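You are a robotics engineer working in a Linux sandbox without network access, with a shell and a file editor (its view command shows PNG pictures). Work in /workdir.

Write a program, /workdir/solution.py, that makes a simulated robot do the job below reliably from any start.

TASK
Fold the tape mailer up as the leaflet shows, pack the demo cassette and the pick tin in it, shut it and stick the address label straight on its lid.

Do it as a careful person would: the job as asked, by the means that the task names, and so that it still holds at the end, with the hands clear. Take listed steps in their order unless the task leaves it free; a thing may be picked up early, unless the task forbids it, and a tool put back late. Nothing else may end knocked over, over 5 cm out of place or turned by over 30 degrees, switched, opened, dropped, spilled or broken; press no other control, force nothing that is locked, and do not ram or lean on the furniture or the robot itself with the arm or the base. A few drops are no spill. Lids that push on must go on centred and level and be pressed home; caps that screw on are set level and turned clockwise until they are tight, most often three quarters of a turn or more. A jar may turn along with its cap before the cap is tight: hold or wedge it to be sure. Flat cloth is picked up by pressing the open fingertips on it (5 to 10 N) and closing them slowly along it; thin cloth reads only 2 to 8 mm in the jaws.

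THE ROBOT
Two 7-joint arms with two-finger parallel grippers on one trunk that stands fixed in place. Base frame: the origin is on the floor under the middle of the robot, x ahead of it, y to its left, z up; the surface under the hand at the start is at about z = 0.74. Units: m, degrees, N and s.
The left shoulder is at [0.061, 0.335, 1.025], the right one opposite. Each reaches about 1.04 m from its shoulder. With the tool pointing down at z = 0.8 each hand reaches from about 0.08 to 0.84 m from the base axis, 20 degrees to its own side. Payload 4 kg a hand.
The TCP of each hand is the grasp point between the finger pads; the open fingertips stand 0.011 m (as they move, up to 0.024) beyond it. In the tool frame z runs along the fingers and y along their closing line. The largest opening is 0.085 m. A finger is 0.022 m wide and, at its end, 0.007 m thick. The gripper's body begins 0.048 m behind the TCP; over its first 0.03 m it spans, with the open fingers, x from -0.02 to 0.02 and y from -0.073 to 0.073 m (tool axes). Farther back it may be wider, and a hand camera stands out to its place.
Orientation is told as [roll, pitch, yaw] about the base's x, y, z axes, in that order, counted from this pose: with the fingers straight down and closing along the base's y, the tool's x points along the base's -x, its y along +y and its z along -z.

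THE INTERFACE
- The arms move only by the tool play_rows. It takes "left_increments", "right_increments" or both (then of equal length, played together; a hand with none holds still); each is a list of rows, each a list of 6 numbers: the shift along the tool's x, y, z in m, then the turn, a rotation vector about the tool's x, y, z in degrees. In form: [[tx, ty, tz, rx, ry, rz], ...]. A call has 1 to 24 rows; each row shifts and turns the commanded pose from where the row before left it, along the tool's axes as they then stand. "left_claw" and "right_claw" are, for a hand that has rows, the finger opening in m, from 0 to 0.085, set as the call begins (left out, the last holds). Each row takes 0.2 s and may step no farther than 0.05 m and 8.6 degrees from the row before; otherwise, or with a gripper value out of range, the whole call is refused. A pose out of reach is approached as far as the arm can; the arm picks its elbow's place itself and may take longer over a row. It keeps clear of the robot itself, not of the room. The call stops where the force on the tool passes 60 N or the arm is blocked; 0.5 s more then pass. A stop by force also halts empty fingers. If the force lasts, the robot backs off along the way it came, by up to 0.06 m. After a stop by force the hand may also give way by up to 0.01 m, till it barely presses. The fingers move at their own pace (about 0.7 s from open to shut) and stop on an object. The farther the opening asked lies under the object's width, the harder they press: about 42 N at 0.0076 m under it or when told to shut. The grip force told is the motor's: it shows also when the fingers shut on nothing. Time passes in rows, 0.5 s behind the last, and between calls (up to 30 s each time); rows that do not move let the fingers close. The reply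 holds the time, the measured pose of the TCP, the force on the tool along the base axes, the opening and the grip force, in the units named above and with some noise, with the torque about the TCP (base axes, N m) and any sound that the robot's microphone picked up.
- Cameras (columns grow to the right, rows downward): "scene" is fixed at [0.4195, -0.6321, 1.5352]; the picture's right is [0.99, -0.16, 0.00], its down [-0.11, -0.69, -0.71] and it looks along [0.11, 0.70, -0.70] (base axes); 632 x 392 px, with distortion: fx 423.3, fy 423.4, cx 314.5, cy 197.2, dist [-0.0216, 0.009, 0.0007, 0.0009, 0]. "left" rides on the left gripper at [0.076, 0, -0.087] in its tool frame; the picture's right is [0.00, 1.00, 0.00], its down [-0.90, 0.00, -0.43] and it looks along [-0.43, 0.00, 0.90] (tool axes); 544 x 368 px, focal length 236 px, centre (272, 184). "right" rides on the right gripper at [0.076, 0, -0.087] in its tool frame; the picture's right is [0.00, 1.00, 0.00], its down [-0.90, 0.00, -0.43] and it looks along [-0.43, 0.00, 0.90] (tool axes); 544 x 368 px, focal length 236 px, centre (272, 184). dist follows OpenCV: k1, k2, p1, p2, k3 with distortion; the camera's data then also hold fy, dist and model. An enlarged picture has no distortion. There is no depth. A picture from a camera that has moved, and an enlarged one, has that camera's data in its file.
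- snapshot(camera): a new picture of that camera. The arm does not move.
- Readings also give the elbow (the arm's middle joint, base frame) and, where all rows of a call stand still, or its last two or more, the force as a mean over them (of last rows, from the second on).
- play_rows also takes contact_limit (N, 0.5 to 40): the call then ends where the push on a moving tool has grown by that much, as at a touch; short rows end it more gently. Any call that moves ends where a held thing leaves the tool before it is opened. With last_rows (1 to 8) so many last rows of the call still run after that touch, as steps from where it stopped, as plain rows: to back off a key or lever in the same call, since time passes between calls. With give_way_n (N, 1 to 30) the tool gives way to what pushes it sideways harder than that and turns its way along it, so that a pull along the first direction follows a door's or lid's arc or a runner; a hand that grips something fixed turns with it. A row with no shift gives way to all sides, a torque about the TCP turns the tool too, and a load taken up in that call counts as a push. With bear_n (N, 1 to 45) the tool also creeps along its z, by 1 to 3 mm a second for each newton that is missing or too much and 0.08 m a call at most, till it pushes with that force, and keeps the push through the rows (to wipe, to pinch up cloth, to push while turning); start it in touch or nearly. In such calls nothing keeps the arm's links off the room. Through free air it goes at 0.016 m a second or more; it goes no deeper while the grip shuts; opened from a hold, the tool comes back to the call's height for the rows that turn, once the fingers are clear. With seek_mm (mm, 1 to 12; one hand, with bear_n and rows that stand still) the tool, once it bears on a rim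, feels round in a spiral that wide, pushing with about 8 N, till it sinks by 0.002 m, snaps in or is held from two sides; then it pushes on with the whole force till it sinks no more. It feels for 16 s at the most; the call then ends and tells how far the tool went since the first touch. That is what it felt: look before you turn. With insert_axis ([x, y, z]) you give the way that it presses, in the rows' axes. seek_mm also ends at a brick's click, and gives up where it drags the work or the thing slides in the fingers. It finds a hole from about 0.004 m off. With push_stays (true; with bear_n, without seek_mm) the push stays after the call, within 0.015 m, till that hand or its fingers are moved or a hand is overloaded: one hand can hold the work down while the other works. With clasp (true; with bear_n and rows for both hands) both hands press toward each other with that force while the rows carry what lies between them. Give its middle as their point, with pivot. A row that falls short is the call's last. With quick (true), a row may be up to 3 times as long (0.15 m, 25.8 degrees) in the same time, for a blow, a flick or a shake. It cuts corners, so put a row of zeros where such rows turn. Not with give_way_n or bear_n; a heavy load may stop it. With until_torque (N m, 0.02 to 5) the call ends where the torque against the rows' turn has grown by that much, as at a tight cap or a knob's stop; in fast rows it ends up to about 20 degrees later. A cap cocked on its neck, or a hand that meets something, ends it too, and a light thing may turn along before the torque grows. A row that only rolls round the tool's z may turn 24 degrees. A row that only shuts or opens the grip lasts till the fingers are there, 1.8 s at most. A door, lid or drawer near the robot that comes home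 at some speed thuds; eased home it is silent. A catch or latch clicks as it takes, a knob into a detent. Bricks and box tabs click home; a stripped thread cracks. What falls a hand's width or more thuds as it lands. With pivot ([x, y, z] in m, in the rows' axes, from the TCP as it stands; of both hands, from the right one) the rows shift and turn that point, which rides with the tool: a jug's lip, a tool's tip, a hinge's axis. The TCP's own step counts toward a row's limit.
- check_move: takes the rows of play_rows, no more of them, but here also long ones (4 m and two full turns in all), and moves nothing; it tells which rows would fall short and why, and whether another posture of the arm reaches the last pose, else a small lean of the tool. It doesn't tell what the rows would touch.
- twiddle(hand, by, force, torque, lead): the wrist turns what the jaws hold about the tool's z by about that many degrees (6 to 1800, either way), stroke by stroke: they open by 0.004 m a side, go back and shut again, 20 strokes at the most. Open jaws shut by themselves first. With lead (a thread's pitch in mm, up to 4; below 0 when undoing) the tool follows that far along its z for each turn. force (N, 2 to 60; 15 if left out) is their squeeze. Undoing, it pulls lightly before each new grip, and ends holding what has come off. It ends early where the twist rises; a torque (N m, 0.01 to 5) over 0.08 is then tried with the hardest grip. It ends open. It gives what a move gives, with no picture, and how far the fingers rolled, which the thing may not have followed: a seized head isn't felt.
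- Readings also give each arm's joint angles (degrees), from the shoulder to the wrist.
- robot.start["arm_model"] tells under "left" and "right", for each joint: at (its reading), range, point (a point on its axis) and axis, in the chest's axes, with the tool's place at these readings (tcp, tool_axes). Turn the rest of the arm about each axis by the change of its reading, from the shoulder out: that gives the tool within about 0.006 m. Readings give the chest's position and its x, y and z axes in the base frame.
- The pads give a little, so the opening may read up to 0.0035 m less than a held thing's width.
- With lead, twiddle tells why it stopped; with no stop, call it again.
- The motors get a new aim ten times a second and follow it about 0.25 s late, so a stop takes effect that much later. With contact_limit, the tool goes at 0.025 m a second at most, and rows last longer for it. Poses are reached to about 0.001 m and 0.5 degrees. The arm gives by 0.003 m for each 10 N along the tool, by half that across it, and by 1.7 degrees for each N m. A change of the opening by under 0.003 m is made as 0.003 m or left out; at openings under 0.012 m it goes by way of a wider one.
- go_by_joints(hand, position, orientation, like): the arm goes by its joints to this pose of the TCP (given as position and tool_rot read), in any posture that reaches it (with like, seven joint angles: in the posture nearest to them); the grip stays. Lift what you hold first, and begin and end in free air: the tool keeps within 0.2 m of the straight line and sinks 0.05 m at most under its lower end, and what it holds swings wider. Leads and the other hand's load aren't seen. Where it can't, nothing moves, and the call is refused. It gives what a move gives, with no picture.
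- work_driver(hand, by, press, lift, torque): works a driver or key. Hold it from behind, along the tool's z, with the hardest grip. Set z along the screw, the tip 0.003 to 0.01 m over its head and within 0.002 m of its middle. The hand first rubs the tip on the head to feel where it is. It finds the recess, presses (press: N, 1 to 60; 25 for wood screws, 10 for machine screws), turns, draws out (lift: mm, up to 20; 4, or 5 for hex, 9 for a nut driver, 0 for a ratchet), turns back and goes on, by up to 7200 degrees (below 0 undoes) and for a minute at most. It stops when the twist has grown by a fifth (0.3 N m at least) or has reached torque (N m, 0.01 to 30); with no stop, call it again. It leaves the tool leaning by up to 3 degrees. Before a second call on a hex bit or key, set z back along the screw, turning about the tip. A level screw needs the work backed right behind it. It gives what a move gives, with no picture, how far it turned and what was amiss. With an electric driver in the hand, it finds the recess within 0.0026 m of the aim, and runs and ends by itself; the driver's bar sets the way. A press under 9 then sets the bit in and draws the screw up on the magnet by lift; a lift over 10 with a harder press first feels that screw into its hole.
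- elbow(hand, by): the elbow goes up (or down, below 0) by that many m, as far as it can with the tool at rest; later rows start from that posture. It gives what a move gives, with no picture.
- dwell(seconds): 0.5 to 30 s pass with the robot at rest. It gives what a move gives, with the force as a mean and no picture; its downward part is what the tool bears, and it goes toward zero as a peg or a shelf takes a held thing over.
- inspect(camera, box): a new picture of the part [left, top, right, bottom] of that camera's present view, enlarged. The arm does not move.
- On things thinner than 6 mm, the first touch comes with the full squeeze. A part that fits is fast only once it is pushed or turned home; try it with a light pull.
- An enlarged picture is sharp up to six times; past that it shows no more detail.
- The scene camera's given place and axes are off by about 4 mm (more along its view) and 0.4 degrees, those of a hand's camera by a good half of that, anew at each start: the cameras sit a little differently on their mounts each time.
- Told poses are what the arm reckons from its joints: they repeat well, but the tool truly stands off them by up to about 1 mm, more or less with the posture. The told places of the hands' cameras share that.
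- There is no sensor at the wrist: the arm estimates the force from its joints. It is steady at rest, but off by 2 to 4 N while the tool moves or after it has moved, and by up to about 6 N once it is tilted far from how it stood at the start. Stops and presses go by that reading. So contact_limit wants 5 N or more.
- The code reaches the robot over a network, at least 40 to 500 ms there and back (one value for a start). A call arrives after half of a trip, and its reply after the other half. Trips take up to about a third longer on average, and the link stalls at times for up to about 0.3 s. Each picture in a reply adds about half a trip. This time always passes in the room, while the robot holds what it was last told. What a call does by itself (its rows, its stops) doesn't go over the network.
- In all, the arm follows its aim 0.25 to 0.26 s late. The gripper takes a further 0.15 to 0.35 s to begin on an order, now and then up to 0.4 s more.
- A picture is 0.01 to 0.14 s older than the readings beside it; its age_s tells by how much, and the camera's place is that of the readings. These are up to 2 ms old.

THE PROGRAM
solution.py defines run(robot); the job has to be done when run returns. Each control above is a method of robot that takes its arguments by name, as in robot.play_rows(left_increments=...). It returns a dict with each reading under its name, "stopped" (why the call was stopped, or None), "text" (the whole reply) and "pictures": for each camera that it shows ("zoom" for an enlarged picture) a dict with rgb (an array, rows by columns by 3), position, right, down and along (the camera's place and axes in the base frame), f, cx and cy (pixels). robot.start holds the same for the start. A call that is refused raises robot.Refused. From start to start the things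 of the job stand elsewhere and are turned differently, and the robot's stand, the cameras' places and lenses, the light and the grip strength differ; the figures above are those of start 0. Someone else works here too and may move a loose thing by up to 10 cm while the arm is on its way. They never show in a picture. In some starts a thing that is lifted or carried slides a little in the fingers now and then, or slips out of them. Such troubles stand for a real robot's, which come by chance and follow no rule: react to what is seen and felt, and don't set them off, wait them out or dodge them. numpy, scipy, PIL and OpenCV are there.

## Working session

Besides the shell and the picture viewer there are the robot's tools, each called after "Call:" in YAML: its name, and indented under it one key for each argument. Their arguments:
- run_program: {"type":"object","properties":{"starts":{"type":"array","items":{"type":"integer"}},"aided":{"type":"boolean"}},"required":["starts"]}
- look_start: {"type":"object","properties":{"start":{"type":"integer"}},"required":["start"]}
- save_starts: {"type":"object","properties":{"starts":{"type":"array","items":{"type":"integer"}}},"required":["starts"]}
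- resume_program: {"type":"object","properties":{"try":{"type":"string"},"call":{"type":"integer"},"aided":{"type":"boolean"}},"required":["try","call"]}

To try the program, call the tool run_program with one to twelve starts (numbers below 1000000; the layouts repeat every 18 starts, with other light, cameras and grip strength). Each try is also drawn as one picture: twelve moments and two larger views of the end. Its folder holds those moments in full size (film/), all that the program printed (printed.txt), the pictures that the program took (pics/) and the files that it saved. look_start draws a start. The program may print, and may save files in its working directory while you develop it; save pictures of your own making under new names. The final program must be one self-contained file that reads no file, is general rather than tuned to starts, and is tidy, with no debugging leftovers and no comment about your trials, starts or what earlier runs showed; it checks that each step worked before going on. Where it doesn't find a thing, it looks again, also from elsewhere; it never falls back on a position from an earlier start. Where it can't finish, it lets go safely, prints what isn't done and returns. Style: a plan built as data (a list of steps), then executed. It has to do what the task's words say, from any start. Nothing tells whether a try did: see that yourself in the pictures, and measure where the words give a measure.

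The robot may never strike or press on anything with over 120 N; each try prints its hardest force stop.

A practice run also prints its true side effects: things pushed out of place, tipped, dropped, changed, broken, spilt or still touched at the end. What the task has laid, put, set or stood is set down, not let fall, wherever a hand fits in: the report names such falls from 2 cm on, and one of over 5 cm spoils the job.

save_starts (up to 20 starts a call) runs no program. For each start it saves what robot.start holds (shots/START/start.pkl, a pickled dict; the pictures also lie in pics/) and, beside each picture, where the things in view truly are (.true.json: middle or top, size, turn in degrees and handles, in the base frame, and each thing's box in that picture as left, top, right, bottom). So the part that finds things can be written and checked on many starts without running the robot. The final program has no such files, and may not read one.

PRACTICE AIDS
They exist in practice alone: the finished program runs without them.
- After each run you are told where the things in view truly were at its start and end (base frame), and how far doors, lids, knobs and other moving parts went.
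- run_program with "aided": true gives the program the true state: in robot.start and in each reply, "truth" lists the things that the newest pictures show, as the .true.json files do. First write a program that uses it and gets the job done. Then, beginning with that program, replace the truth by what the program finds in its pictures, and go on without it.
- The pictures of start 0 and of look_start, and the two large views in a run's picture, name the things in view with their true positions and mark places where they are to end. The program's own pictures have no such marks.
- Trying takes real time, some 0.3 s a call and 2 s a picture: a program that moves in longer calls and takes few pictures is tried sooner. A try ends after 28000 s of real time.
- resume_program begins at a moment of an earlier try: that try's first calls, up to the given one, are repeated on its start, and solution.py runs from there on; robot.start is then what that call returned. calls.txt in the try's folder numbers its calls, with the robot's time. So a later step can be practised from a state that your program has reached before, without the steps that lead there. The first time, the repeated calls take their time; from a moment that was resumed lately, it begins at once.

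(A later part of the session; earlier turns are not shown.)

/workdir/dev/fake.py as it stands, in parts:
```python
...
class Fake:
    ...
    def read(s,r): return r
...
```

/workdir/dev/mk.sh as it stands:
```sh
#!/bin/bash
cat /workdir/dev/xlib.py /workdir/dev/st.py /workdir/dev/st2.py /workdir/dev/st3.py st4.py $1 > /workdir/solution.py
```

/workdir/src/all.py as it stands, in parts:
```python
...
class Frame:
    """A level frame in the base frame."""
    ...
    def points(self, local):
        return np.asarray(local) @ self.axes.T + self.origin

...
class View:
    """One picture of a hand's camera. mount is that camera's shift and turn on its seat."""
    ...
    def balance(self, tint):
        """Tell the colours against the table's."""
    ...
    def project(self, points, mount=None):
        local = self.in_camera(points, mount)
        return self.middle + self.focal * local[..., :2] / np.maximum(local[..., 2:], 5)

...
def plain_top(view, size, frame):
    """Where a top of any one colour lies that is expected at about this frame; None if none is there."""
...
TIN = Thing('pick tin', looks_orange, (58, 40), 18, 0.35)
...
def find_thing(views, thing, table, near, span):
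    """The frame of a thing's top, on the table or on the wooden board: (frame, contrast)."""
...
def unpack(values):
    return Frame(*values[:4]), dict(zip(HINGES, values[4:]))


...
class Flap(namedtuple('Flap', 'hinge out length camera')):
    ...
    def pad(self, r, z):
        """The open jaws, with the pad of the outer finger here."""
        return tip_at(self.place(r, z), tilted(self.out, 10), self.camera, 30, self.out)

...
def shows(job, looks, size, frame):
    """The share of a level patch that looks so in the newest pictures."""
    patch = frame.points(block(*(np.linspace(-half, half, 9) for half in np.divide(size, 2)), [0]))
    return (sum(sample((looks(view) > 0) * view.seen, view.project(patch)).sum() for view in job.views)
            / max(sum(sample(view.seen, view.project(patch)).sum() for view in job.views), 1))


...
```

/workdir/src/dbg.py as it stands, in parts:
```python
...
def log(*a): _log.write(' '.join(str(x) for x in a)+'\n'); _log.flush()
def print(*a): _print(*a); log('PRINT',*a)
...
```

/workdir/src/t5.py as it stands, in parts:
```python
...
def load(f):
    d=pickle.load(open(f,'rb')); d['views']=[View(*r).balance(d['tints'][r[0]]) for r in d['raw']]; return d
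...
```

```bash
cd /workdir; sed -n 325,352p runs/114_start240/calls.txt | cut -c1-200; ls runs/114_start240/pics | grep png | awk -F_ '$1>=368 && $1<=400' | tr '\n' ' '; python3 - <<'E'
from PIL import Image, ImageDraw
import glob
names=['370_left','372_left','374_left','384_left','385_right','387_left','389_left','391_left','393_left']
im=Image.new('RGB',(544*3,368*3))
for k,n in enumerate(names):
    p=Image.open(f'/workdir/runs/114_start240/pics/{n}.png').convert('RGB')
    ImageDraw.Draw(p).text((5,5),n,fill=(255,0,0))
    im.paste(p,(544*(k%3),368*(k//3)))
im.save('/tmp/m.png')
E
```

```text
325 560.1 s play_rows
326 560.3 s snapshot
327 561.8 s play_rows
328 562.1 s snapshot
329 566.3 s play_rows
330 566.5 s snapshot
331 568.0 s play_rows
332 569.9 s play_rows
333 571.6 s play_rows
334 573.1 s play_rows
335 576.0 s play_rows
336 577.4 s play_rows
337 578.7 s play_rows
338 580.8 s play_rows
339 581.1 s snapshot
340 581.5 s snapshot
341 583.9 s play_rows
342 584.1 s snapshot
343 585.6 s play_rows
344 585.9 s snapshot
345 587.7 s play_rows
346 587.9 s snapshot
347 589.4 s play_rows
348 589.6 s snapshot
349 594.1 s play_rows
350 594.3 s snapshot
351 596.4 s play_rows
352 599.6 s play_rows
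368_right.png 370_left.png 372_left.png 374_left.png 384_left.png 385_right.png 387_left.png 389_left.png 391_left.png 393_left.png 395_left.png 398_left.png 
```

View /tmp/m.png

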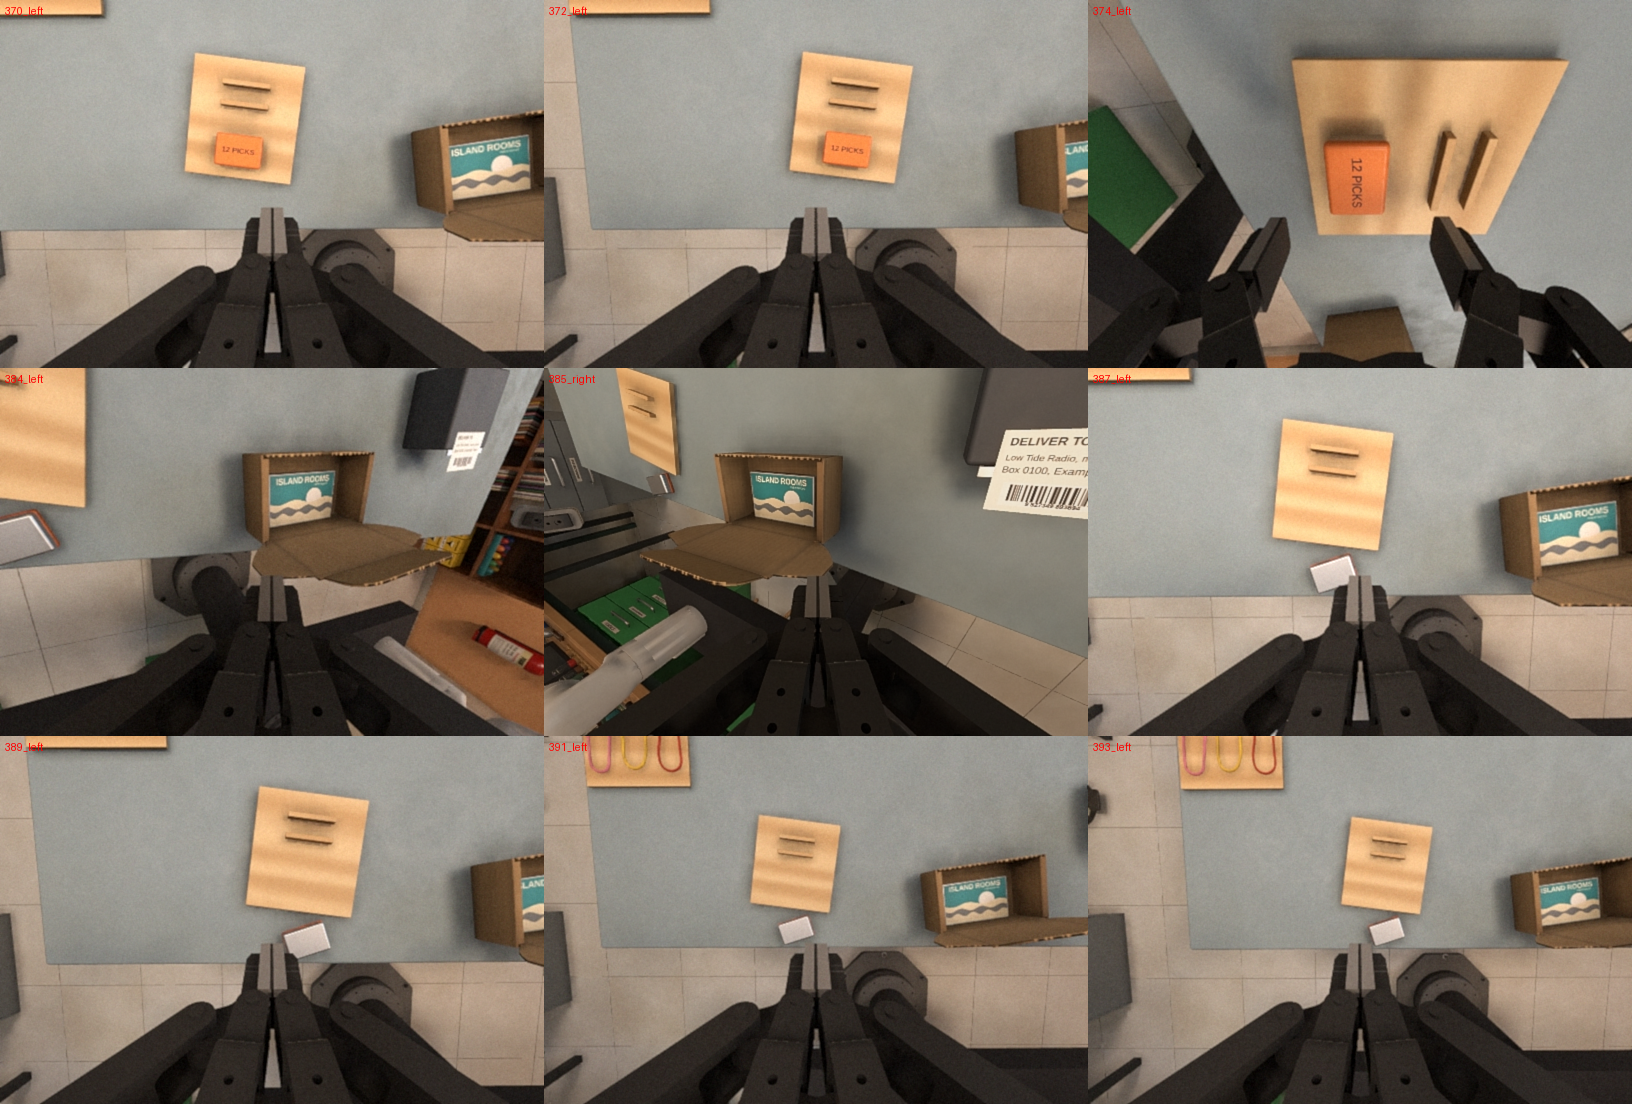

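```bash
cd /workdir/src; grep -n "def lay_cassette" -A62 p5_motions.py; grep -n "def lookout" -B2 -A8 p*.py; cat mk.sh; ls /workdir/dev
```

```text
271:def lay_cassette(arms, folds, hand, camera):
272-    """The fingers do not fit beside a flat cassette: stand it against the back wall and lower it on one pad."""
273-    def holding(tilt, forward=0, rise=0):
274-        point = (0, 46 - 8.5 * cos(tilt) - 57 * sin(tilt) - forward, CARD + 8.5 * sin(tilt) + 57 * cos(tilt) + rise)
275-        return tip_at(point, tilted(FRONT, tilt), camera, 17)
276-
277-    def propping(slope, depth, tilt):
278-        point = (0, 43.5 - 17 * sin(slope) - 70 * cos(slope) + depth * sin(tilt), CARD + 70 * sin(slope) - depth * cos(tilt))
279-        return tip_at(point, tilted(FRONT, tilt), camera, 40, FRONT)
280-
281-    above = holding(10, 85, 92)
282-    arms.go(hand, above.shifted(SIDE[hand] * X * 170), above, holding(26, 25, 75), step=35)
283-    arms.expect_width(hand, 14, 20)
284-    arms.go(hand, holding(26, 14, 35), holding(26, 3, 10))
285-    arms.go(hand, holding(26), step=8)
286-    arms.jaws(hand, 40)
287-    arms.go(hand, *[propping(*place) for place in ((52, 12, 24), (42, 11, 21), (34, 10, 18), (27, 9, 16), (27, -12, 16))], step=8)
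288-    arms.go(hand, propping(27, -100, 16), step=40)
289-
290-
291-def lay_tin(arms, folds, hand):
292-    """Set the tin on the cassette."""
293-    width = 58 if arms.width(hand) > 49 else 40
294-
295-    def holding(y, z):
296-        return tip_at((0, y, z), lean(0, -12), FRONT, width)
297-
298-    arms.go(hand, holding(-45, 130).shifted(SIDE[hand] * X * 170), holding(-30, 98), step=35)
299-    arms.expect_width(hand, width - 4, width + 3)
300-    arms.go(hand, holding(-10, 70), holding(2, 34))
301-    arms.go(hand, holding(2, 25.5), step=6)
302-    arms.jaws(hand, width + 12)
303-    arms.go(hand, holding(-8, 70), holding(-40, 130), step=40)
304-
305-
306-def fold_wing(arms, folds, hand):
307-    s = SIDE[hand]
308-
309-    def behind(angle):
310-        point = np.array([s * (72.5 + 33 * cos(angle)), 50.3 - 33 * sin(angle), 93])
311-        return tip_against(point, np.array([s * sin(angle), cos(angle), 0]), lean(45 * s, -np.interp(angle, [60, 130], [0, 16])), FRONT)
312-
313-    arms.go(hand, behind(-18).backed(60, 60), behind(-18).backed(50), behind(-18), gap=0, step=40)
314-    arms.go(hand, *map(behind, (-5, 8, 20, 35, 50, 70, 90, 110, 130, 150)))
315-    arms.wait(3)
316-    arms.go(hand, *map(behind, (125, 100, 75)), behind(70).backed(50), behind(70).backed(60, 50))
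317-
318-
319-def hold_corner(arms, folds, hand):
320-    """Hold the tray by the outer corner of a side wall, clear of the lid."""
321-    out = SIDE[hand] * X
322-    on = tip_at(out * 81.5 + Z * 55.5, tilted(out, 55), FRONT, 30, -out)
323-    arms.go(hand, on.backed(50, 30), on.shifted(Z * 8), gap=30, step=45)
324-    arms.press(hand, on, 11, creep=0.35, step=6)
325-
326-
327-def on_lid(x, closed, r):
328-    """The point r up the lid, and its outer normal, when it has closed by this angle."""
329-    return np.array([x, 48.4 - r * sin(closed), 56.6 + r * cos(closed)]), np.array([0, cos(closed), sin(closed)])
330-
331-
332-def on_tuck(x, closed, angle, r):
333-    slope = closed + angle
p5_motions.py-8-
p5_motions.py-9-
p5_motions.py:10:def lookout(hand, back=10):
p5_motions.py-11-    s = SIDE[hand]
p5_motions.py-12-    return tip_at((150 * s, back, 200), lean(28 * s), FRONT)
p5_motions.py-13-
p5_motions.py-14-
p5_motions.py-15-class Flap(namedtuple('Flap', 'hinge out length camera')):
p5_motions.py-16-    """A panel that is turned up about a hinge on the table; r runs outward from the hinge."""
p5_motions.py-17-
p5_motions.py-18-    def place(self, r, z):
#!/bin/bash
# mk.sh [final | "PYTHON SETTINGS"]
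cd /workdir/src
cat p1_base.py p2_vision.py p3_arms.py p4_room.py p5_motions.py p6_job.py > all.py
if [ "$1" = final ]; then cp all.py ../solution.py; else (cat all.py; echo; echo "RESUME=None; UPTO=99; EXTRA=None"; echo "$1"; cat dbg.py) > ../solution.py; fi
python3 -m pyflakes all.py 2>/dev/null
python3 -c "exec(open('/workdir/solution.py').read().replace('open(\'log.txt\'','open(\'/tmp/log.txt\'').replace('open(\'joints.txt','open(\'/tmp/joints.txt'))"
J
K
L
S
all_097.py
all_102.py
all_106.py
all_107.py
all_110.py
all_114.py
blank_ortho.npy
c1.py
c2.py
c3.py
c4.py
c5.py
col.py
e1.py
e10.py
e11.py
e12.py
e13.py
e14.py
e15.py
e16.py
e17.py
e18.py
e19.py
e2.py
e20.py
e21.py
e22.py
e23.py
e24.py
e25.py
e26.py
e27.py
e28.py
e29.py
e3.py
e30.py
e31.py
e32.py
e33.py
e34.py
e35.py
e36.py
e37.py
e38.py
e39.py
e4.py
e40.py
e41.py
e42.py
e43.py
e44.py
e45.py
e46.py
e47.py
e48.py
e5.py
e6.py
e7.py
e8.py
e9.py
ends.py
fake.py
feas.py
hd.py
last.sh
last2.sh
mk.sh
mont.py
ortho.py
st.py
st2.py
st3.py
st4.py
xlib.py
```

```bash
cd /workdir; cat src/debug*.py 2>/dev/null | head -150; ls src; grep -n "^33[0-9]" runs/114_start240/joints.txt | cut -c1-250
```

```text
REF
all.py
data.py
dbg.py
dryshow.py
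e_survey.py
ed.py
mk.sh
p1_base.py
p2_vision.py
p3_arms.py
p4_room.py
p5_motions.py
p6_job.py
sim.py
t1.py
t10.py
t11.py
t12.py
t13.py
t14.py
t15.py
t16.py
t17.py
t18.py
t19.py
t2.py
t20.py
t21.py
t22.py
t23.py
t24.py
t25.py
t26.py
t27.py
t28.py
t29.py
t3.py
t30.py
t31.py
t32.py
t33.py
t34.py
t35.py
t4.py
t5.py
t6.py
t7.py
t8.py
t9.py
x0.py
x1.py
x2.py
x3.py
x4.py
x5.py
x6.py
257:331 play_rows attempt -12 42 1 101 -18 42 -56 337 393 1335 512 369 779 3 30 -9 91 -27 62 11 266 -326 1392 509 -114 962
258:332 play_rows attempt -12 42 1 101 -18 42 -56 337 393 1335 512 369 779 3 30 -9 91 -27 62 11 266 -326 1392 509 -114 962
259:333 play_rows attempt -10 34 4 98 -16 53 -59 292 378 1373 512 369 860 3 30 -9 91 -27 62 11 266 -326 1392 509 -114 962
260:334 play_rows lay_tin -5 36 -4 91 -8 62 -43 306 356 1365 517 303 874 3 30 -9 91 -27 62 11 266 -326 1392 509 -114 962
261:335 play_rows lay_tin 21 50 -11 67 2 74 -38 360 220 1299 531 52 860 3 30 -9 91 -27 62 11 266 -326 1392 509 -114 962
262:336 play_rows let_go 21 50 -11 67 2 74 -38 360 220 1299 531 52 860 3 30 -9 91 -27 62 11 266 -326 1392 509 -114 962
263:337 play_rows let_go 21 46 -11 56 1 88 -38 345 225 1316 544 54 949 3 30 -9 91 -27 62 11 266 -326 1392 509 -114 962
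264:338 play_rows travel -22 20 -25 108 -25 51 6 192 389 1420 464 206 962 3 30 -9 91 -27 62 11 266 -326 1392 509 -113 962
```

```bash
cd /workdir/src; cat dbg.py; cat t31.py | head -50
```

```text
# ---- practice-only logging
import pickle, time, traceback, sys
np.set_printoptions(precision=1,suppress=True,linewidth=200)
_log=open('log.txt','w'); _T0=time.time(); _S={'calls':0,'truth':{},'fresh':{},'pics':[],'n':0}
_print=print; _jl=open('joints.txt','w')
def log(*a): _log.write(' '.join(str(x) for x in a)+'\n'); _log.flush()
def print(*a): _print(*a); log('PRINT',*a)
def _short(h): return h.replace('left ','L').replace('right ','R').replace(' wall','').replace('wall ','').replace(' ear','E')
def _true_folds():
    out={}
    for n,t in _S['fresh'].items():
        if 'now' in t:
            n=n[12:]; n=n.replace('right ','@').replace('left ','right ').replace('@','left ').replace('lid wing','wing')
            out[{'front wall':'front','back wall':'back','tuck flap':'tuck'}.get(n,n)]=t['now']
    return out
class _Robot:
    def __init__(s,r): s.r=r; s.Refused=r.Refused; s.start=r.start
    def __getattr__(s,name):
        f=getattr(s.r,name)
        def call(**k):
            rep=f(**k); _S['calls']+=1
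            if rep.get('pictures'):
                for t in rep.get('truth') or []: _S['truth'][t['name']]=t; _S['fresh'][t['name']]=t
            if 'left_elbow' in rep and name=='play_rows':
                c=[]
                for h in SIDE:
                    ax=Rotation.from_euler('xyz',rep[h+'_tool_rot'],degrees=True).as_matrix()*(-1,1,-1); t=np.array(rep[h+'_position'])*1000; w=t-ax[:,2]*WRIST
                    c.append(np.vstack([np.linspace(np.array(rep[h+'_elbow'])*1000,w,30),np.linspace(w,t-ax[:,2]*140,15)]))
                d=spatial.distance.cdist(*c)
                if d.min()<150:
                    fr=sys._getframe()
                    while fr.f_code.co_name in('call','follow','move','go','jaws','pinch','press','relax','hold','_hd'): fr=fr.f_back
                    log('   ARMS %.0f'%d.min(),*np.unravel_index(d.argmin(),d.shape),fr.f_code.co_name)
            if name=='elbow': log('   ELBOW',k,np.array(_S['last'][k['hand']+'_elbow'])*1000,np.array(rep[k['hand']+'_elbow'])*1000,(np.array(rep[k['hand']+'_position'])-_S['last'][k['hand']+'_position'])*1000,rep['stopped'])
            if 'left_elbow' in rep: _S['last']=rep
            if 'left_elbow' in rep and name!='snapshot':
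                fr=sys._getframe()
                while fr.f_code.co_name in('call','follow','move','go','jaws','pinch','press','relax','hold','_hd'): fr=fr.f_back
                _jl.write('%d %s %s %s\n'%(_S['calls'],name,fr.f_code.co_name,' '.join('%.0f'%v for h in SIDE for v in [*rep[h+'_joint angles'],*np.array(rep[h+'_elbow'])*1000,*np.array(rep[h+'_position'])*1000]))); _jl.flush()
            for l in rep['text'].split('\n'):
                if l.startswith(('stopped','heard')) or 'out of reach' in l: log('   TEXT',_S['calls'],l[:170])
            return rep
        return call
_View_init=View.__init__
def _vi(s,hand,picture,mount,hidden_by): _View_init(s,hand,picture,mount,hidden_by); s.raw=(hand,picture,mount.copy(),hidden_by)
View.__init__=_vi
_fit=fit_mailer
def fit_mailer(views,values,spread,mounts=None):
    r=_fit(views,values,spread,mounts); _S['fit']=(views,values,spread,r); return r
def _report(job,tag,before,arg):
    views,start,spread,(v,q)=_S['fit']; v=pack(job.mailer,job.folds); fr,folds=unpack(v); m=_S['fresh'].get('tape mailer'); tf=_true_folds(); _S['n']+=1
    err='' if m is None else 'err %s %.1f'%((fr.origin[:2]-np.array(m['centre'][:2])*1000)@fr.axes[:2,:2],wrap(fr.yaw-m['yaw']))
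    log('  %s#%d c%d q%.2f'%(tag,_S['n'],_S['calls'],q),'(%.0f %.0f %.0f)'%(*fr.origin[:2],wrap(fr.yaw)),err,' '.join('%s=%.0f/%s'%(_short(h),folds[h],'%.0f'%tf[h] if h in tf else '?') for h in HINGES if (arg and h in arg) or (h in tf and abs(tf[h]-folds[h])>2.5) or (tag=='look' and h in('front','back') and folds[h]>5)))
    pickle.dump(dict(tag=tag,raw=[w.raw for w in views],tints=job.tints,before=before,hoped=arg,start=start,spread=spread,values=v,truth=dict(_S['fresh']),tf=tf),open('look%03d.pkl'%_S['n'],'wb')); _S['fresh']={}
def _wrap_look(name):
    f=getattr(Job,name)
    def g(job,*a):
        before=pack(job.mailer,job.folds); _S['fresh']={}
        try: return f(job,*a)
        finally:
            if 'fit' in _S: _report(job,name,before,a[0] if a else None)
    setattr(Job,name,g)
_wrap_look('look'); _wrap_look('glance')
_slide=Job.slide
def _sl(job,goal): log('  slide to',goal.origin,goal.yaw); return _slide(job,goal)
Job.slide=_sl
_play=Job.play
def _pl(job,motions):
    log('  play c%d cost %.2f'%(_S['calls'],job.cost(Rehearsal(motions,job.folds,{h:job.mailer.local(p) for h,p in job.arms.aim.items()})))); return _play(job,motions)
Job.play=_pl
_hold=Hands.hold
def _hd(s,h,pose,depth):
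    f0=s.force(h); _hold(s,h,pose,depth)
    if isinstance(s,Arms): log('   hold',h[0],'F',(s.force(h)-f0)@s.frame.axes,'aim off',(s.aim[h].at-s.frame.pose(pose).at)@s.frame.axes)
Hands.hold=_hd
_give=Arms.give
def _gv(s,h): g=_give(s,h); log('   give',h[0],g); return g
Arms.give=_gv
_ew=Arms.expect_width
def _ew2(s,h,a,b): log('   width',h,'%.1f'%s.width(h)); return _ew(s,h,a,b)
Arms.expect_width=_ew2
_find=find_thing
def find_thing(views,thing,table,near,span):
    top,c=_find(views,thing,table,near,span); t=_S['truth'].get({'cassette':'demo cassette'}.get(thing.name,thing.name)); _S['n']+=1
    log('  find#%d'%_S['n'],thing.name,'%.2f'%c,top.origin,'%.0f'%top.yaw,'' if t is None else 'err %s %.1f'%((top.origin-np.r_[t['centre'][:2],t['foot_top_z'][1]]*1000)@top.axes,wrap(2*(top.yaw-t['yaw']))/2))
    if len(views)<5: pickle.dump(dict(raw=[w.raw for w in views],thing=thing.name,table=table,near=near,span=span,truth=t,tints=_S['job'].tints),open('find%03d.pkl'%_S['n'],'wb'))
    return top,c
_ft=fit_top
def fit_top(views,looks,size,frame,slack=3.0):
    top,c=_ft(views,looks,size,frame,slack)
    if sys._getframe(1).f_code.co_name!='find_thing' and 'job' in _S:
        _S['n']+=1; log('  top#%d'%_S['n'],'%.2f'%c,(top.origin-frame.origin)@frame.axes,'%.1f'%(top.yaw-frame.yaw))
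        pickle.dump(dict(raw=[w.raw for w in views],size=size,frame=(*frame.origin,frame.yaw),tints=_S['job'].tints),open('top%03d.pkl'%_S['n'],'wb'))
    return top,c
_shows=shows
def shows(*a): r=_shows(*a); log('  shows %.2f'%r); return r
_carry=carry_out
def carry_out(job,step):
    k=_PLAN.index(step); _S['job']=job
    if k==0 and RESUME is None: _S['fit']=None; del _S['fit']
    if k>UPTO: raise Failed('practice stop')
    if RESUME is not None and not _S.get('resumed'):
        _S['resumed']=1; st=pickle.load(open('/workdir/runs/%s/state%02d.pkl'%RESUME,'rb')); _S['calls']=st['calls']; _S['n']=st['n']
        for h in SIDE: job.mounts[h][:]=st['mounts'][h]
        job.tints=st['tints']; job.believe(st['values']); job.things={t:Frame(*v) for t,v in zip((TIN,CASSETTE,LABEL),st['things'])}
        job.room=Room.__new__(Room); job.room.__dict__.update(pickle.load(open(_S.setdefault('room',st['room'] if st['room'][0]=='/' else '/workdir/runs/%s/room.pkl'%RESUME[0]),'rb')))
        job.arms.aim={h:Pose(*p) for h,p in st['aim'].items()}; job.locked_sides={h for h in SIDE if job.folds[h+' outer wall']>75}
    if job.room is not None:
        import os
        if 'room' not in _S: _S['room']='room.pkl'; pickle.dump({**job.room.__dict__,'distance':job.room.distance.astype(np.float16)},open('room.pkl','wb'))
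        pickle.dump(dict(calls=_S['calls'],n=_S['n'],mounts=job.mounts,tints=job.tints,values=pack(job.mailer,job.folds),things=[(*job.things[t].origin,job.things[t].yaw) for t in(TIN,CASSETTE,LABEL)],room=_S['room'],aim={h:tuple(p) for h,p in job.arms.aim.items()}),open('state%02d.pkl'%k,'wb'))
    log('STEP',k,step.name,'call',_S['calls'],'t=%.0f/%.0f'%(job.arms.reading['time_s'],time.time()-_T0))
    _carry(job,step)
    if k==0: _report(job,'survey',None,None); log('  edge',job.room.edge,'table %.1f'%job.room.table)
_run=run; _PLAN=list(PLAN)
def run(robot):
    global PLAN,RESUME,UPTO
    r=_Robot(robot)
    if RESUME is not None:
        if 'left_position' not in r.start: r.start=robot.dwell(seconds=.5)
        if isinstance(RESUME,list): RESUME=min(RESUME,key=lambda c:sum(np.linalg.norm(p[0]-np.array(r.start[h+'_position'])*1000) for h,p in pickle.load(open('/workdir/runs/%s/state%02d.pkl'%c,'rb'))['aim'].items()))
        if UPTO is None: UPTO=RESUME[1]
        PLAN=_PLAN[RESUME[1]:]
    try: _run(r)
    except Exception: log(traceback.format_exc()); raise
    log('END call',_S['calls'],'real %.0f'%(time.time()-_T0))
# evaluate tin evidence on all saved pictures: t31.py VARIANT RUNDIR
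import sys,pickle,glob,os
exec(open('/workdir/src/all.py').read())
BAND=[4,20]
import inspect
exec(open('/workdir/src/p2_vision.py').read()+open('/workdir/src/p1_base.py').read()[:0])
_src=open('/workdir/src/all.py').read(); _src=_src[_src.index('def find_flat'):_src.index('def fit_top')]
exec(_src.replace("iterations=4) & (inside == 0)","iterations=BAND[0]) & (inside == 0); inside&=~ndimage.binary_erosion(inside,iterations=BAND[1])"))
def make(sig=12,soft=.08,margin=.03,lo=225,band=(4,20)):
    BAND[:]=band
    def f(view):
        washed=np.clip((view.colours[0]-lo)/10,-1,1)
        wood=view.warm[(washed>0)&(view.warm>.25)]
        level_=np.percentile(wood,40) if wood.size else 1
        about=cv2.GaussianBlur(np.maximum(view.warm,level_).astype(np.float32),(0,0),view.focal*sig/(view.centre[2]-TABLE_HEIGHT))
        beyond=np.maximum((view.orange-1.3)/.2,np.minimum(washed,(view.warm-about-margin)/soft))
        return (np.clip(np.minimum(beyond,(view.warm-.65*view.orange)/.08),-1,1)*view.seen).astype(np.float32)
    return f
def both(sig=20,soft=.1,margin=.05,lo=225,w=.5,pc=40):
    def f(view):
        washed=np.clip((view.colours[0]-lo+10)/20,0,1)
        wood=view.warm[(washed>.5)&(view.warm>.25)]
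        level_=np.percentile(wood,pc) if wood.size else 1
        sc=view.focal/(view.centre[2]-TABLE_HEIGHT)
        about=cv2.GaussianBlur(np.maximum(view.warm,level_).astype(np.float32),(0,0),sc*sig)
        a=np.clip((view.orange-1.3)/.2,-1,1); b=np.clip((view.warm-about-margin)/soft,-1,1)
        beyond=np.maximum(a,washed*b+(1-washed)*a) if w else washed*b+(1-washed)*a
        return (np.clip(np.minimum(beyond,(view.warm-.65*view.orange)/.08),-1,1)*view.seen).astype(np.float32)
    return f
def fence(sig=2.5,thr=.03,lo=600,hi=2400,grow=2,base=None):
    def f(view):
        rim=view.warm-cv2.GaussianBlur(view.warm,(0,0),sig)>thr
        patches=ndimage.label((view.warm>.5)&(view.colours[0]>215)&~rim)[0]
        areas=np.bincount(patches.ravel())*((view.centre[2]-TABLE_HEIGHT-30)/view.focal)**2
        fenced=ndimage.binary_fill_holes(ndimage.binary_dilation(((areas>lo)&(areas<hi))[patches],iterations=grow))
        beyond=np.minimum((view.orange-1.3)/.2,(view.warm-.65*view.orange)/.08) if base is None else base(view)
        return (np.where(fenced,1,np.clip(beyond,-1,1))*view.seen).astype(np.float32)
    return f
def maps(ev,size,cell=3):
    out=[]; radius=int(np.hypot(*size)/2/cell)+5
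    for yaw in range(0,180,6):
        inside=np.zeros((2*radius+1,)*2,np.uint8); c=rectangle(*size)@Frame(0,0,0,yaw).axes[:2,:2].T/cell+radius
        cv2.fillConvexPoly(inside,np.round(c[:,::-1]*8).astype(np.int32),1,shift=3); ring=ndimage.binary_dilation(inside,iterations=BAND[0])&(inside==0); inside&=~ndimage.binary_erosion(inside,iterations=BAND[1])
        out.append(cv2.filter2D(ev,-1,(inside/inside.sum()-ring/ring.sum()).astype(np.float32)/2))
    return np.max(out,0)
def judge(lk,views,table,near,span,t):
    cache={id(v):lk(v) for v in views}; l2=lambda v:cache[id(v)]
    xs,ys=(np.arange(a-40,b+40,3.) for a,b in zip(np.subtract(near[:2],span),np.add(near[:2],span)))
    c=np.array(t['centre'])*1000; d=np.hypot(*np.meshgrid(xs-c[0],ys-c[1],indexing='ij'))
    ev,S=mean_from_above(views,l2,xs,ys,c[2]+9); ev[S<.9]=-1; m=maps(ev,TIN.size); k=np.unravel_index(np.where(d>35,m,-9).argmax(),m.shape)
```

```bash
cd /workdir/src; cat > t36.py <<'E'
import sys,pickle,glob
from multiprocessing import Pool
exec(open('/workdir/src/all.py').read())
OV=TIN._replace(looks=looks_pale)
def f(p):
    d=pickle.load(open(p,'rb'))
    if d['thing']!='pick tin' or not d['tints']: return
    views=[View(*r).balance(d['tints'][r[0]]) for r in d['raw']]
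    a,ca=find_thing(views,TIN,d['table'],d['near'],d['span']); b,cb=find_thing(views,OV,d['table'],d['near'],d['span'])
    return '%s span %d orange %.2f %s  pale %.2f %s %.0f'%(p[14:],d['span'],ca,a.origin.round(),cb,b.origin.round(),b.yaw)
ps=sorted(glob.glob('/workdir/runs/114_start240/find03[01].pkl'))+[p for r in ('102','110','114') for p in sorted(glob.glob(f'/workdir/runs/{r}_start*/find*.pkl')) if 'start240' not in p]
with Pool(8) as P:
    for r in P.imap(f,ps):
        if r: print(r)
E
nproc; time python3 t36.py
```

```text
2
114_start240/find030.pkl span 125 orange 0.13 [527. 395. 770.]  pale 0.51 [433. 360. 759.] 109
114_start240/find031.pkl span 250 orange 0.42 [722. 556. 770.]  pale 0.42 [432. 360. 759.] 107
102_start115/find027.pkl span 125 orange 0.61 [524. 418. 771.]  pale 0.01 [579. 504. 760.] 18
102_start115/find030.pkl span 125 orange 0.19 [443. 367. 760.]  pale 0.01 [580. 516. 760.] 161
102_start115/find031.pkl span 250 orange 0.23 [453. 408. 771.]  pale 0.08 [759. 334. 759.] 107
102_start123/find025.pkl span 125 orange 0.57 [504. 300. 769.]  pale 0.01 [577. 176. 758.] 52
102_start129/find024.pkl span 125 orange 0.75 [541. 324. 770.]  pale 0.04 [525. 187. 759.] 94
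102_start129/find026.pkl span 125 orange 0.66 [552. 297. 770.]  pale 0.02 [513. 194. 759.] 63
102_start129/find028.pkl span 125 orange 0.70 [551. 301. 770.]  pale 0.04 [514. 178. 759.] 83
102_start129/find031.pkl span 125 orange 0.65 [555. 302. 770.]  pale 0.04 [514. 182. 759.] 83
102_start129/find033.pkl span 125 orange 0.71 [555. 305. 770.]  pale 0.04 [516. 185. 759.] 81
102_start131/find026.pkl span 125 orange 0.46 [460. 457. 769.]  pale 0.02 [558. 328. 758.] 117
102_start134/find027.pkl span 125 orange 0.64 [784. 285. 770.]  pale 0.01 [827. 153. 759.] 49
102_start138/find026.pkl span 125 orange 0.53 [496. 315. 770.]  pale 0.38 [400. 338. 759.] 77
102_start138/find027.pkl span 250 orange 0.45 [496. 315. 770.]  pale 0.26 [391. 319. 759.] 81
102_start138/find029.pkl span 125 orange 0.48 [496. 317. 770.]  pale 0.31 [397. 331. 759.] 80
102_start138/find030.pkl span 250 orange 0.47 [495. 315. 770.]  pale 0.16 [536. 394. 759.] 86
102_start138/find032.pkl span 125 orange 0.51 [496. 315. 770.]  pale 0.41 [401. 338. 759.] 76
102_start138/find033.pkl span 250 orange 0.43 [496. 315. 770.]  pale 0.25 [392. 321. 759.] 80
102_start139/find027.pkl span 125 orange 0.74 [521. 342. 769.]  pale 0.03 [634. 388. 758.] 112
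102_start154/find026.pkl span 125 orange 0.58 [655. 479. 770.]  pale 0.03 [681. 352. 759.] 109
102_start162/find025.pkl span 125 orange 0.80 [586. 338. 768.]  pale 0.02 [597. 226. 757.] 44
102_start180/find024.pkl span 125 orange 0.66 [587. 338. 769.]  pale 0.02 [591. 220. 758.] 53
102_start182/find025.pkl span 125 orange 0.68 [495. 445. 770.]  pale 0.00 [566. 409. 770.] 64
102_start188/find027.pkl span 125 orange 0.78 [785. 286. 769.]  pale 0.01 [792. 189. 758.] 40
110_start212/find025.pkl span 125 orange 0.67 [535. 312. 769.]  pale 0.02 [639. 391. 758.] 46
110_start222/find027.pkl span 125 orange 0.76 [510. 367. 770.]  pale 0.03 [549. 241. 759.] 116
110_start223/find026.pkl span 125 orange 0.77 [527. 419. 769.]  pale 0.04 [544. 315. 758.] 26
110_start224/find028.pkl span 125 orange 0.69 [786. 285. 770.]  pale 0.03 [764. 170. 759.] 89
110_start225/find025.pkl span 125 orange 0.73 [589. 302. 768.]  pale 0.03 [600. 213. 757.] 90
110_start226/find029.pkl span 125 orange 0.69 [654. 481. 769.]  pale 0.03 [640. 378. 758.] -3
110_start227/find027.pkl span 125 orange 0.83 [526. 418. 769.]  pale 0.00 [398. 462. 758.] 93
110_start228/find027.pkl span 125 orange 0.65 [496. 311. 769.]  pale 0.03 [576. 187. 758.] 2
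110_start229/find029.pkl span 125 orange 0.69 [522. 341. 770.]  pale 0.03 [624. 234. 759.] 35
110_start230/find025.pkl span 125 orange 0.80 [535. 311. 768.]  pale 0.04 [588. 179. 757.] 169
110_start231/find025.pkl span 125 orange 0.82 [504. 299. 770.]  pale 0.02 [558. 228. 759.] 84
110_start234/find026.pkl span 125 orange 0.60 [587. 338. 770.]  pale 0.02 [596. 225. 759.] 45
114_start232/find025.pkl span 125 orange 0.79 [414. 389. 770.]  pale 0.04 [506. 290. 759.] 102
114_start233/find028.pkl span 125 orange 0.76 [544. 412. 768.]  pale 0.02 [603. 282. 757.] 27
114_start235/find026.pkl span 125 orange 0.63 [553. 209. 769.]  pale 0.04 [562.  81. 758.] 96
114_start236/find002.pkl span 125 orange 0.46 [497. 448. 769.]  pale 0.22 [594. 468. 757.] 128
114_start236/find025.pkl span 125 orange 0.47 [498. 448. 769.]  pale 0.07 [552. 429. 769.] 35
114_start237/find024.pkl span 125 orange 0.70 [541. 324. 769.]  pale 0.02 [607. 189. 758.] 43
114_start238/find025.pkl span 125 orange 0.72 [476. 252. 768.]  pale 0.01 [504. 126. 757.] 63
114_start239/find025.pkl span 125 orange 0.79 [461. 457. 769.]  pale 0.00 [526. 335. 758.] 20
114_start246/find027.pkl span 125 orange 0.76 [494. 311. 770.]  pale 0.03 [574. 191. 759.] 3
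114_start248/find025.pkl span 125 orange 0.69 [535. 311. 769.]  pale 0.02 [582. 180. 758.] 169
114_start249/find025.pkl span 125 orange 0.80 [506. 299. 769.]  pale 0.03 [603. 335. 758.] 115
114_start249/find027.pkl span 125 orange 0.76 [494. 333. 769.]  pale 0.04 [608. 338. 758.] 92
114_start252/find024.pkl span 125 orange 0.67 [586. 338. 770.]  pale 0.03 [591. 230. 759.] 52
real	0m8.728s
user	0m13.484s
sys	0m0.932s
```

```bash
cd /workdir/src; cat > t37.py <<'E'
import sys,pickle,glob,re,types
from PIL import Image
exec(open('/workdir/src/all.py').read())
crops=[]
for run in sorted(glob.glob('/workdir/runs/114_start*')+glob.glob('/workdir/runs/102_start*')):
    try: L=open(run+'/log.txt').read()
    except Exception: continue
    m=re.search(r'look#(\d+)[^\n]*\n  shows [\d.]+\nSTEP 10',L)
    if not m: continue
    d=pickle.load(open(run+'/look%03d.pkl'%int(m[1]),'rb'))
    views=[View(*r).balance(d['tints'][r[0]]) for r in d['raw']]
    job=types.SimpleNamespace(views=views); fr=unpack(d['values'])[0]; top=Frame(*fr.points((0,2,38)),fr.yaw)
    print(run[14:],'pale %.2f'%shows(job,looks_pale,(36,36),top),'neutral %.2f'%shows(job,lambda v:.4-np.abs(v.warm),(36,36),top),
          [plain_top(v,s,top) is not None for v in views for s in ((58,40),(40,58))])
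    for v in views[:1]:
        c=v.project(top.origin).astype(int); crops.append(np.pad(v.raw[1]['rgb'] if hasattr(v,'raw') else d['raw'][0][1]['rgb'],((80,80),(80,80),(0,0)))[c[1]:c[1]+160,c[0]:c[0]+160])
crops+= [crops[0]*0]*(-len(crops)%8)
Image.fromarray(np.vstack([np.hstack(crops[k:k+8]) for k in range(0,len(crops),8)])).save('/tmp/m.png')
E
python3 t37.py; awk '/STEP 10/,/STEP 11/' ../runs/102_start115/log.txt | cut -c1-160
```

```text
102_start115 pale 0.33 neutral 0.58 [False, False, False, False]
102_start123 pale 0.31 neutral 0.43 [False, False, False, False]
102_start129 pale 0.15 neutral 0.42 [False, False, False, False]
102_start131 pale 0.28 neutral 0.56 [False, False, False, False]
102_start134 pale 0.16 neutral 0.50 [False, False, False, False]
102_start138 pale 0.21 neutral 0.50 [False, False, False, False]
102_start139 pale 0.26 neutral 0.41 [False, False, False, False]
102_start154 pale 0.20 neutral 0.31 [False, False, False, False]
102_start162 pale 0.29 neutral 0.63 [False, False, False, False]
102_start180 pale 0.28 neutral 0.44 [False, False, False, False]
102_start182 pale 0.31 neutral 0.56 [False, False, False, False]
102_start188 pale 0.18 neutral 0.40 [False, False, False, False]
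114_start232 pale 0.22 neutral 0.46 [False, False, False, False]
114_start233 pale 0.27 neutral 0.50 [False, False, False, False]
114_start235 pale 0.28 neutral 0.43 [False, False, False, False]
114_start236 pale 0.26 neutral 0.57 [False, False, False, False]
114_start237 pale 0.22 neutral 0.53 [False, False, False, False]
114_start238 pale 0.31 neutral 0.38 [False, False, False, False]
114_start239 pale 0.24 neutral 0.38 [False, False, False, False]
114_start240 pale 0.29 neutral 0.43 [False, False, False, False]
114_start246 pale 0.22 neutral 0.56 [False, False, False, False]
114_start248 pale 0.21 neutral 0.31 [False, False, False, False]
114_start249 pale 0.28 neutral 0.48 [False, False, False, False]
114_start252 pale 0.29 neutral 0.48 [False, False, False, False]
STEP 10 pack the pick tin call 324 t=584/1607
  find#27 pick tin 0.73 [524.8 417.7 770.5] 99 err [1.1 2.  1.5] -0.1
  top#28 0.91 [ 1.1 -1.1  0.1] -0.2
   width left 40.0
   width left 40.0
  play c333 cost 0.05
   width left 40.0
  look#29 c341 q0.84 (401 147 91) err [1.4 0.6] -0.5 front=89/? back=89/? Linner=91/87 RbackE=83/89 Rtop=89/92 Rinner=91/87
  shows 0.30
  find#30 pick tin 0.24 [453.3 412.3 770.5] 156 err [  56.2 -264.3   -7.5] -25.0
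  find#31 pick tin 0.38 [455.3 408.1 770.5] 100 err [ 246.6 -101.2   -7.5] -81.3
PRINT pack the pick tin: the pick tin was not found
  look#32 c352 q0.88 (401 147 91) err [1.4 0.7] -0.4 front=88/? back=89/? Linner=91/87 RbackE=83/89 Rtop=89/92 Rinner=91/87
  shows 0.65
STEP 11 turn the left wing in call 352 t=627/1699
```

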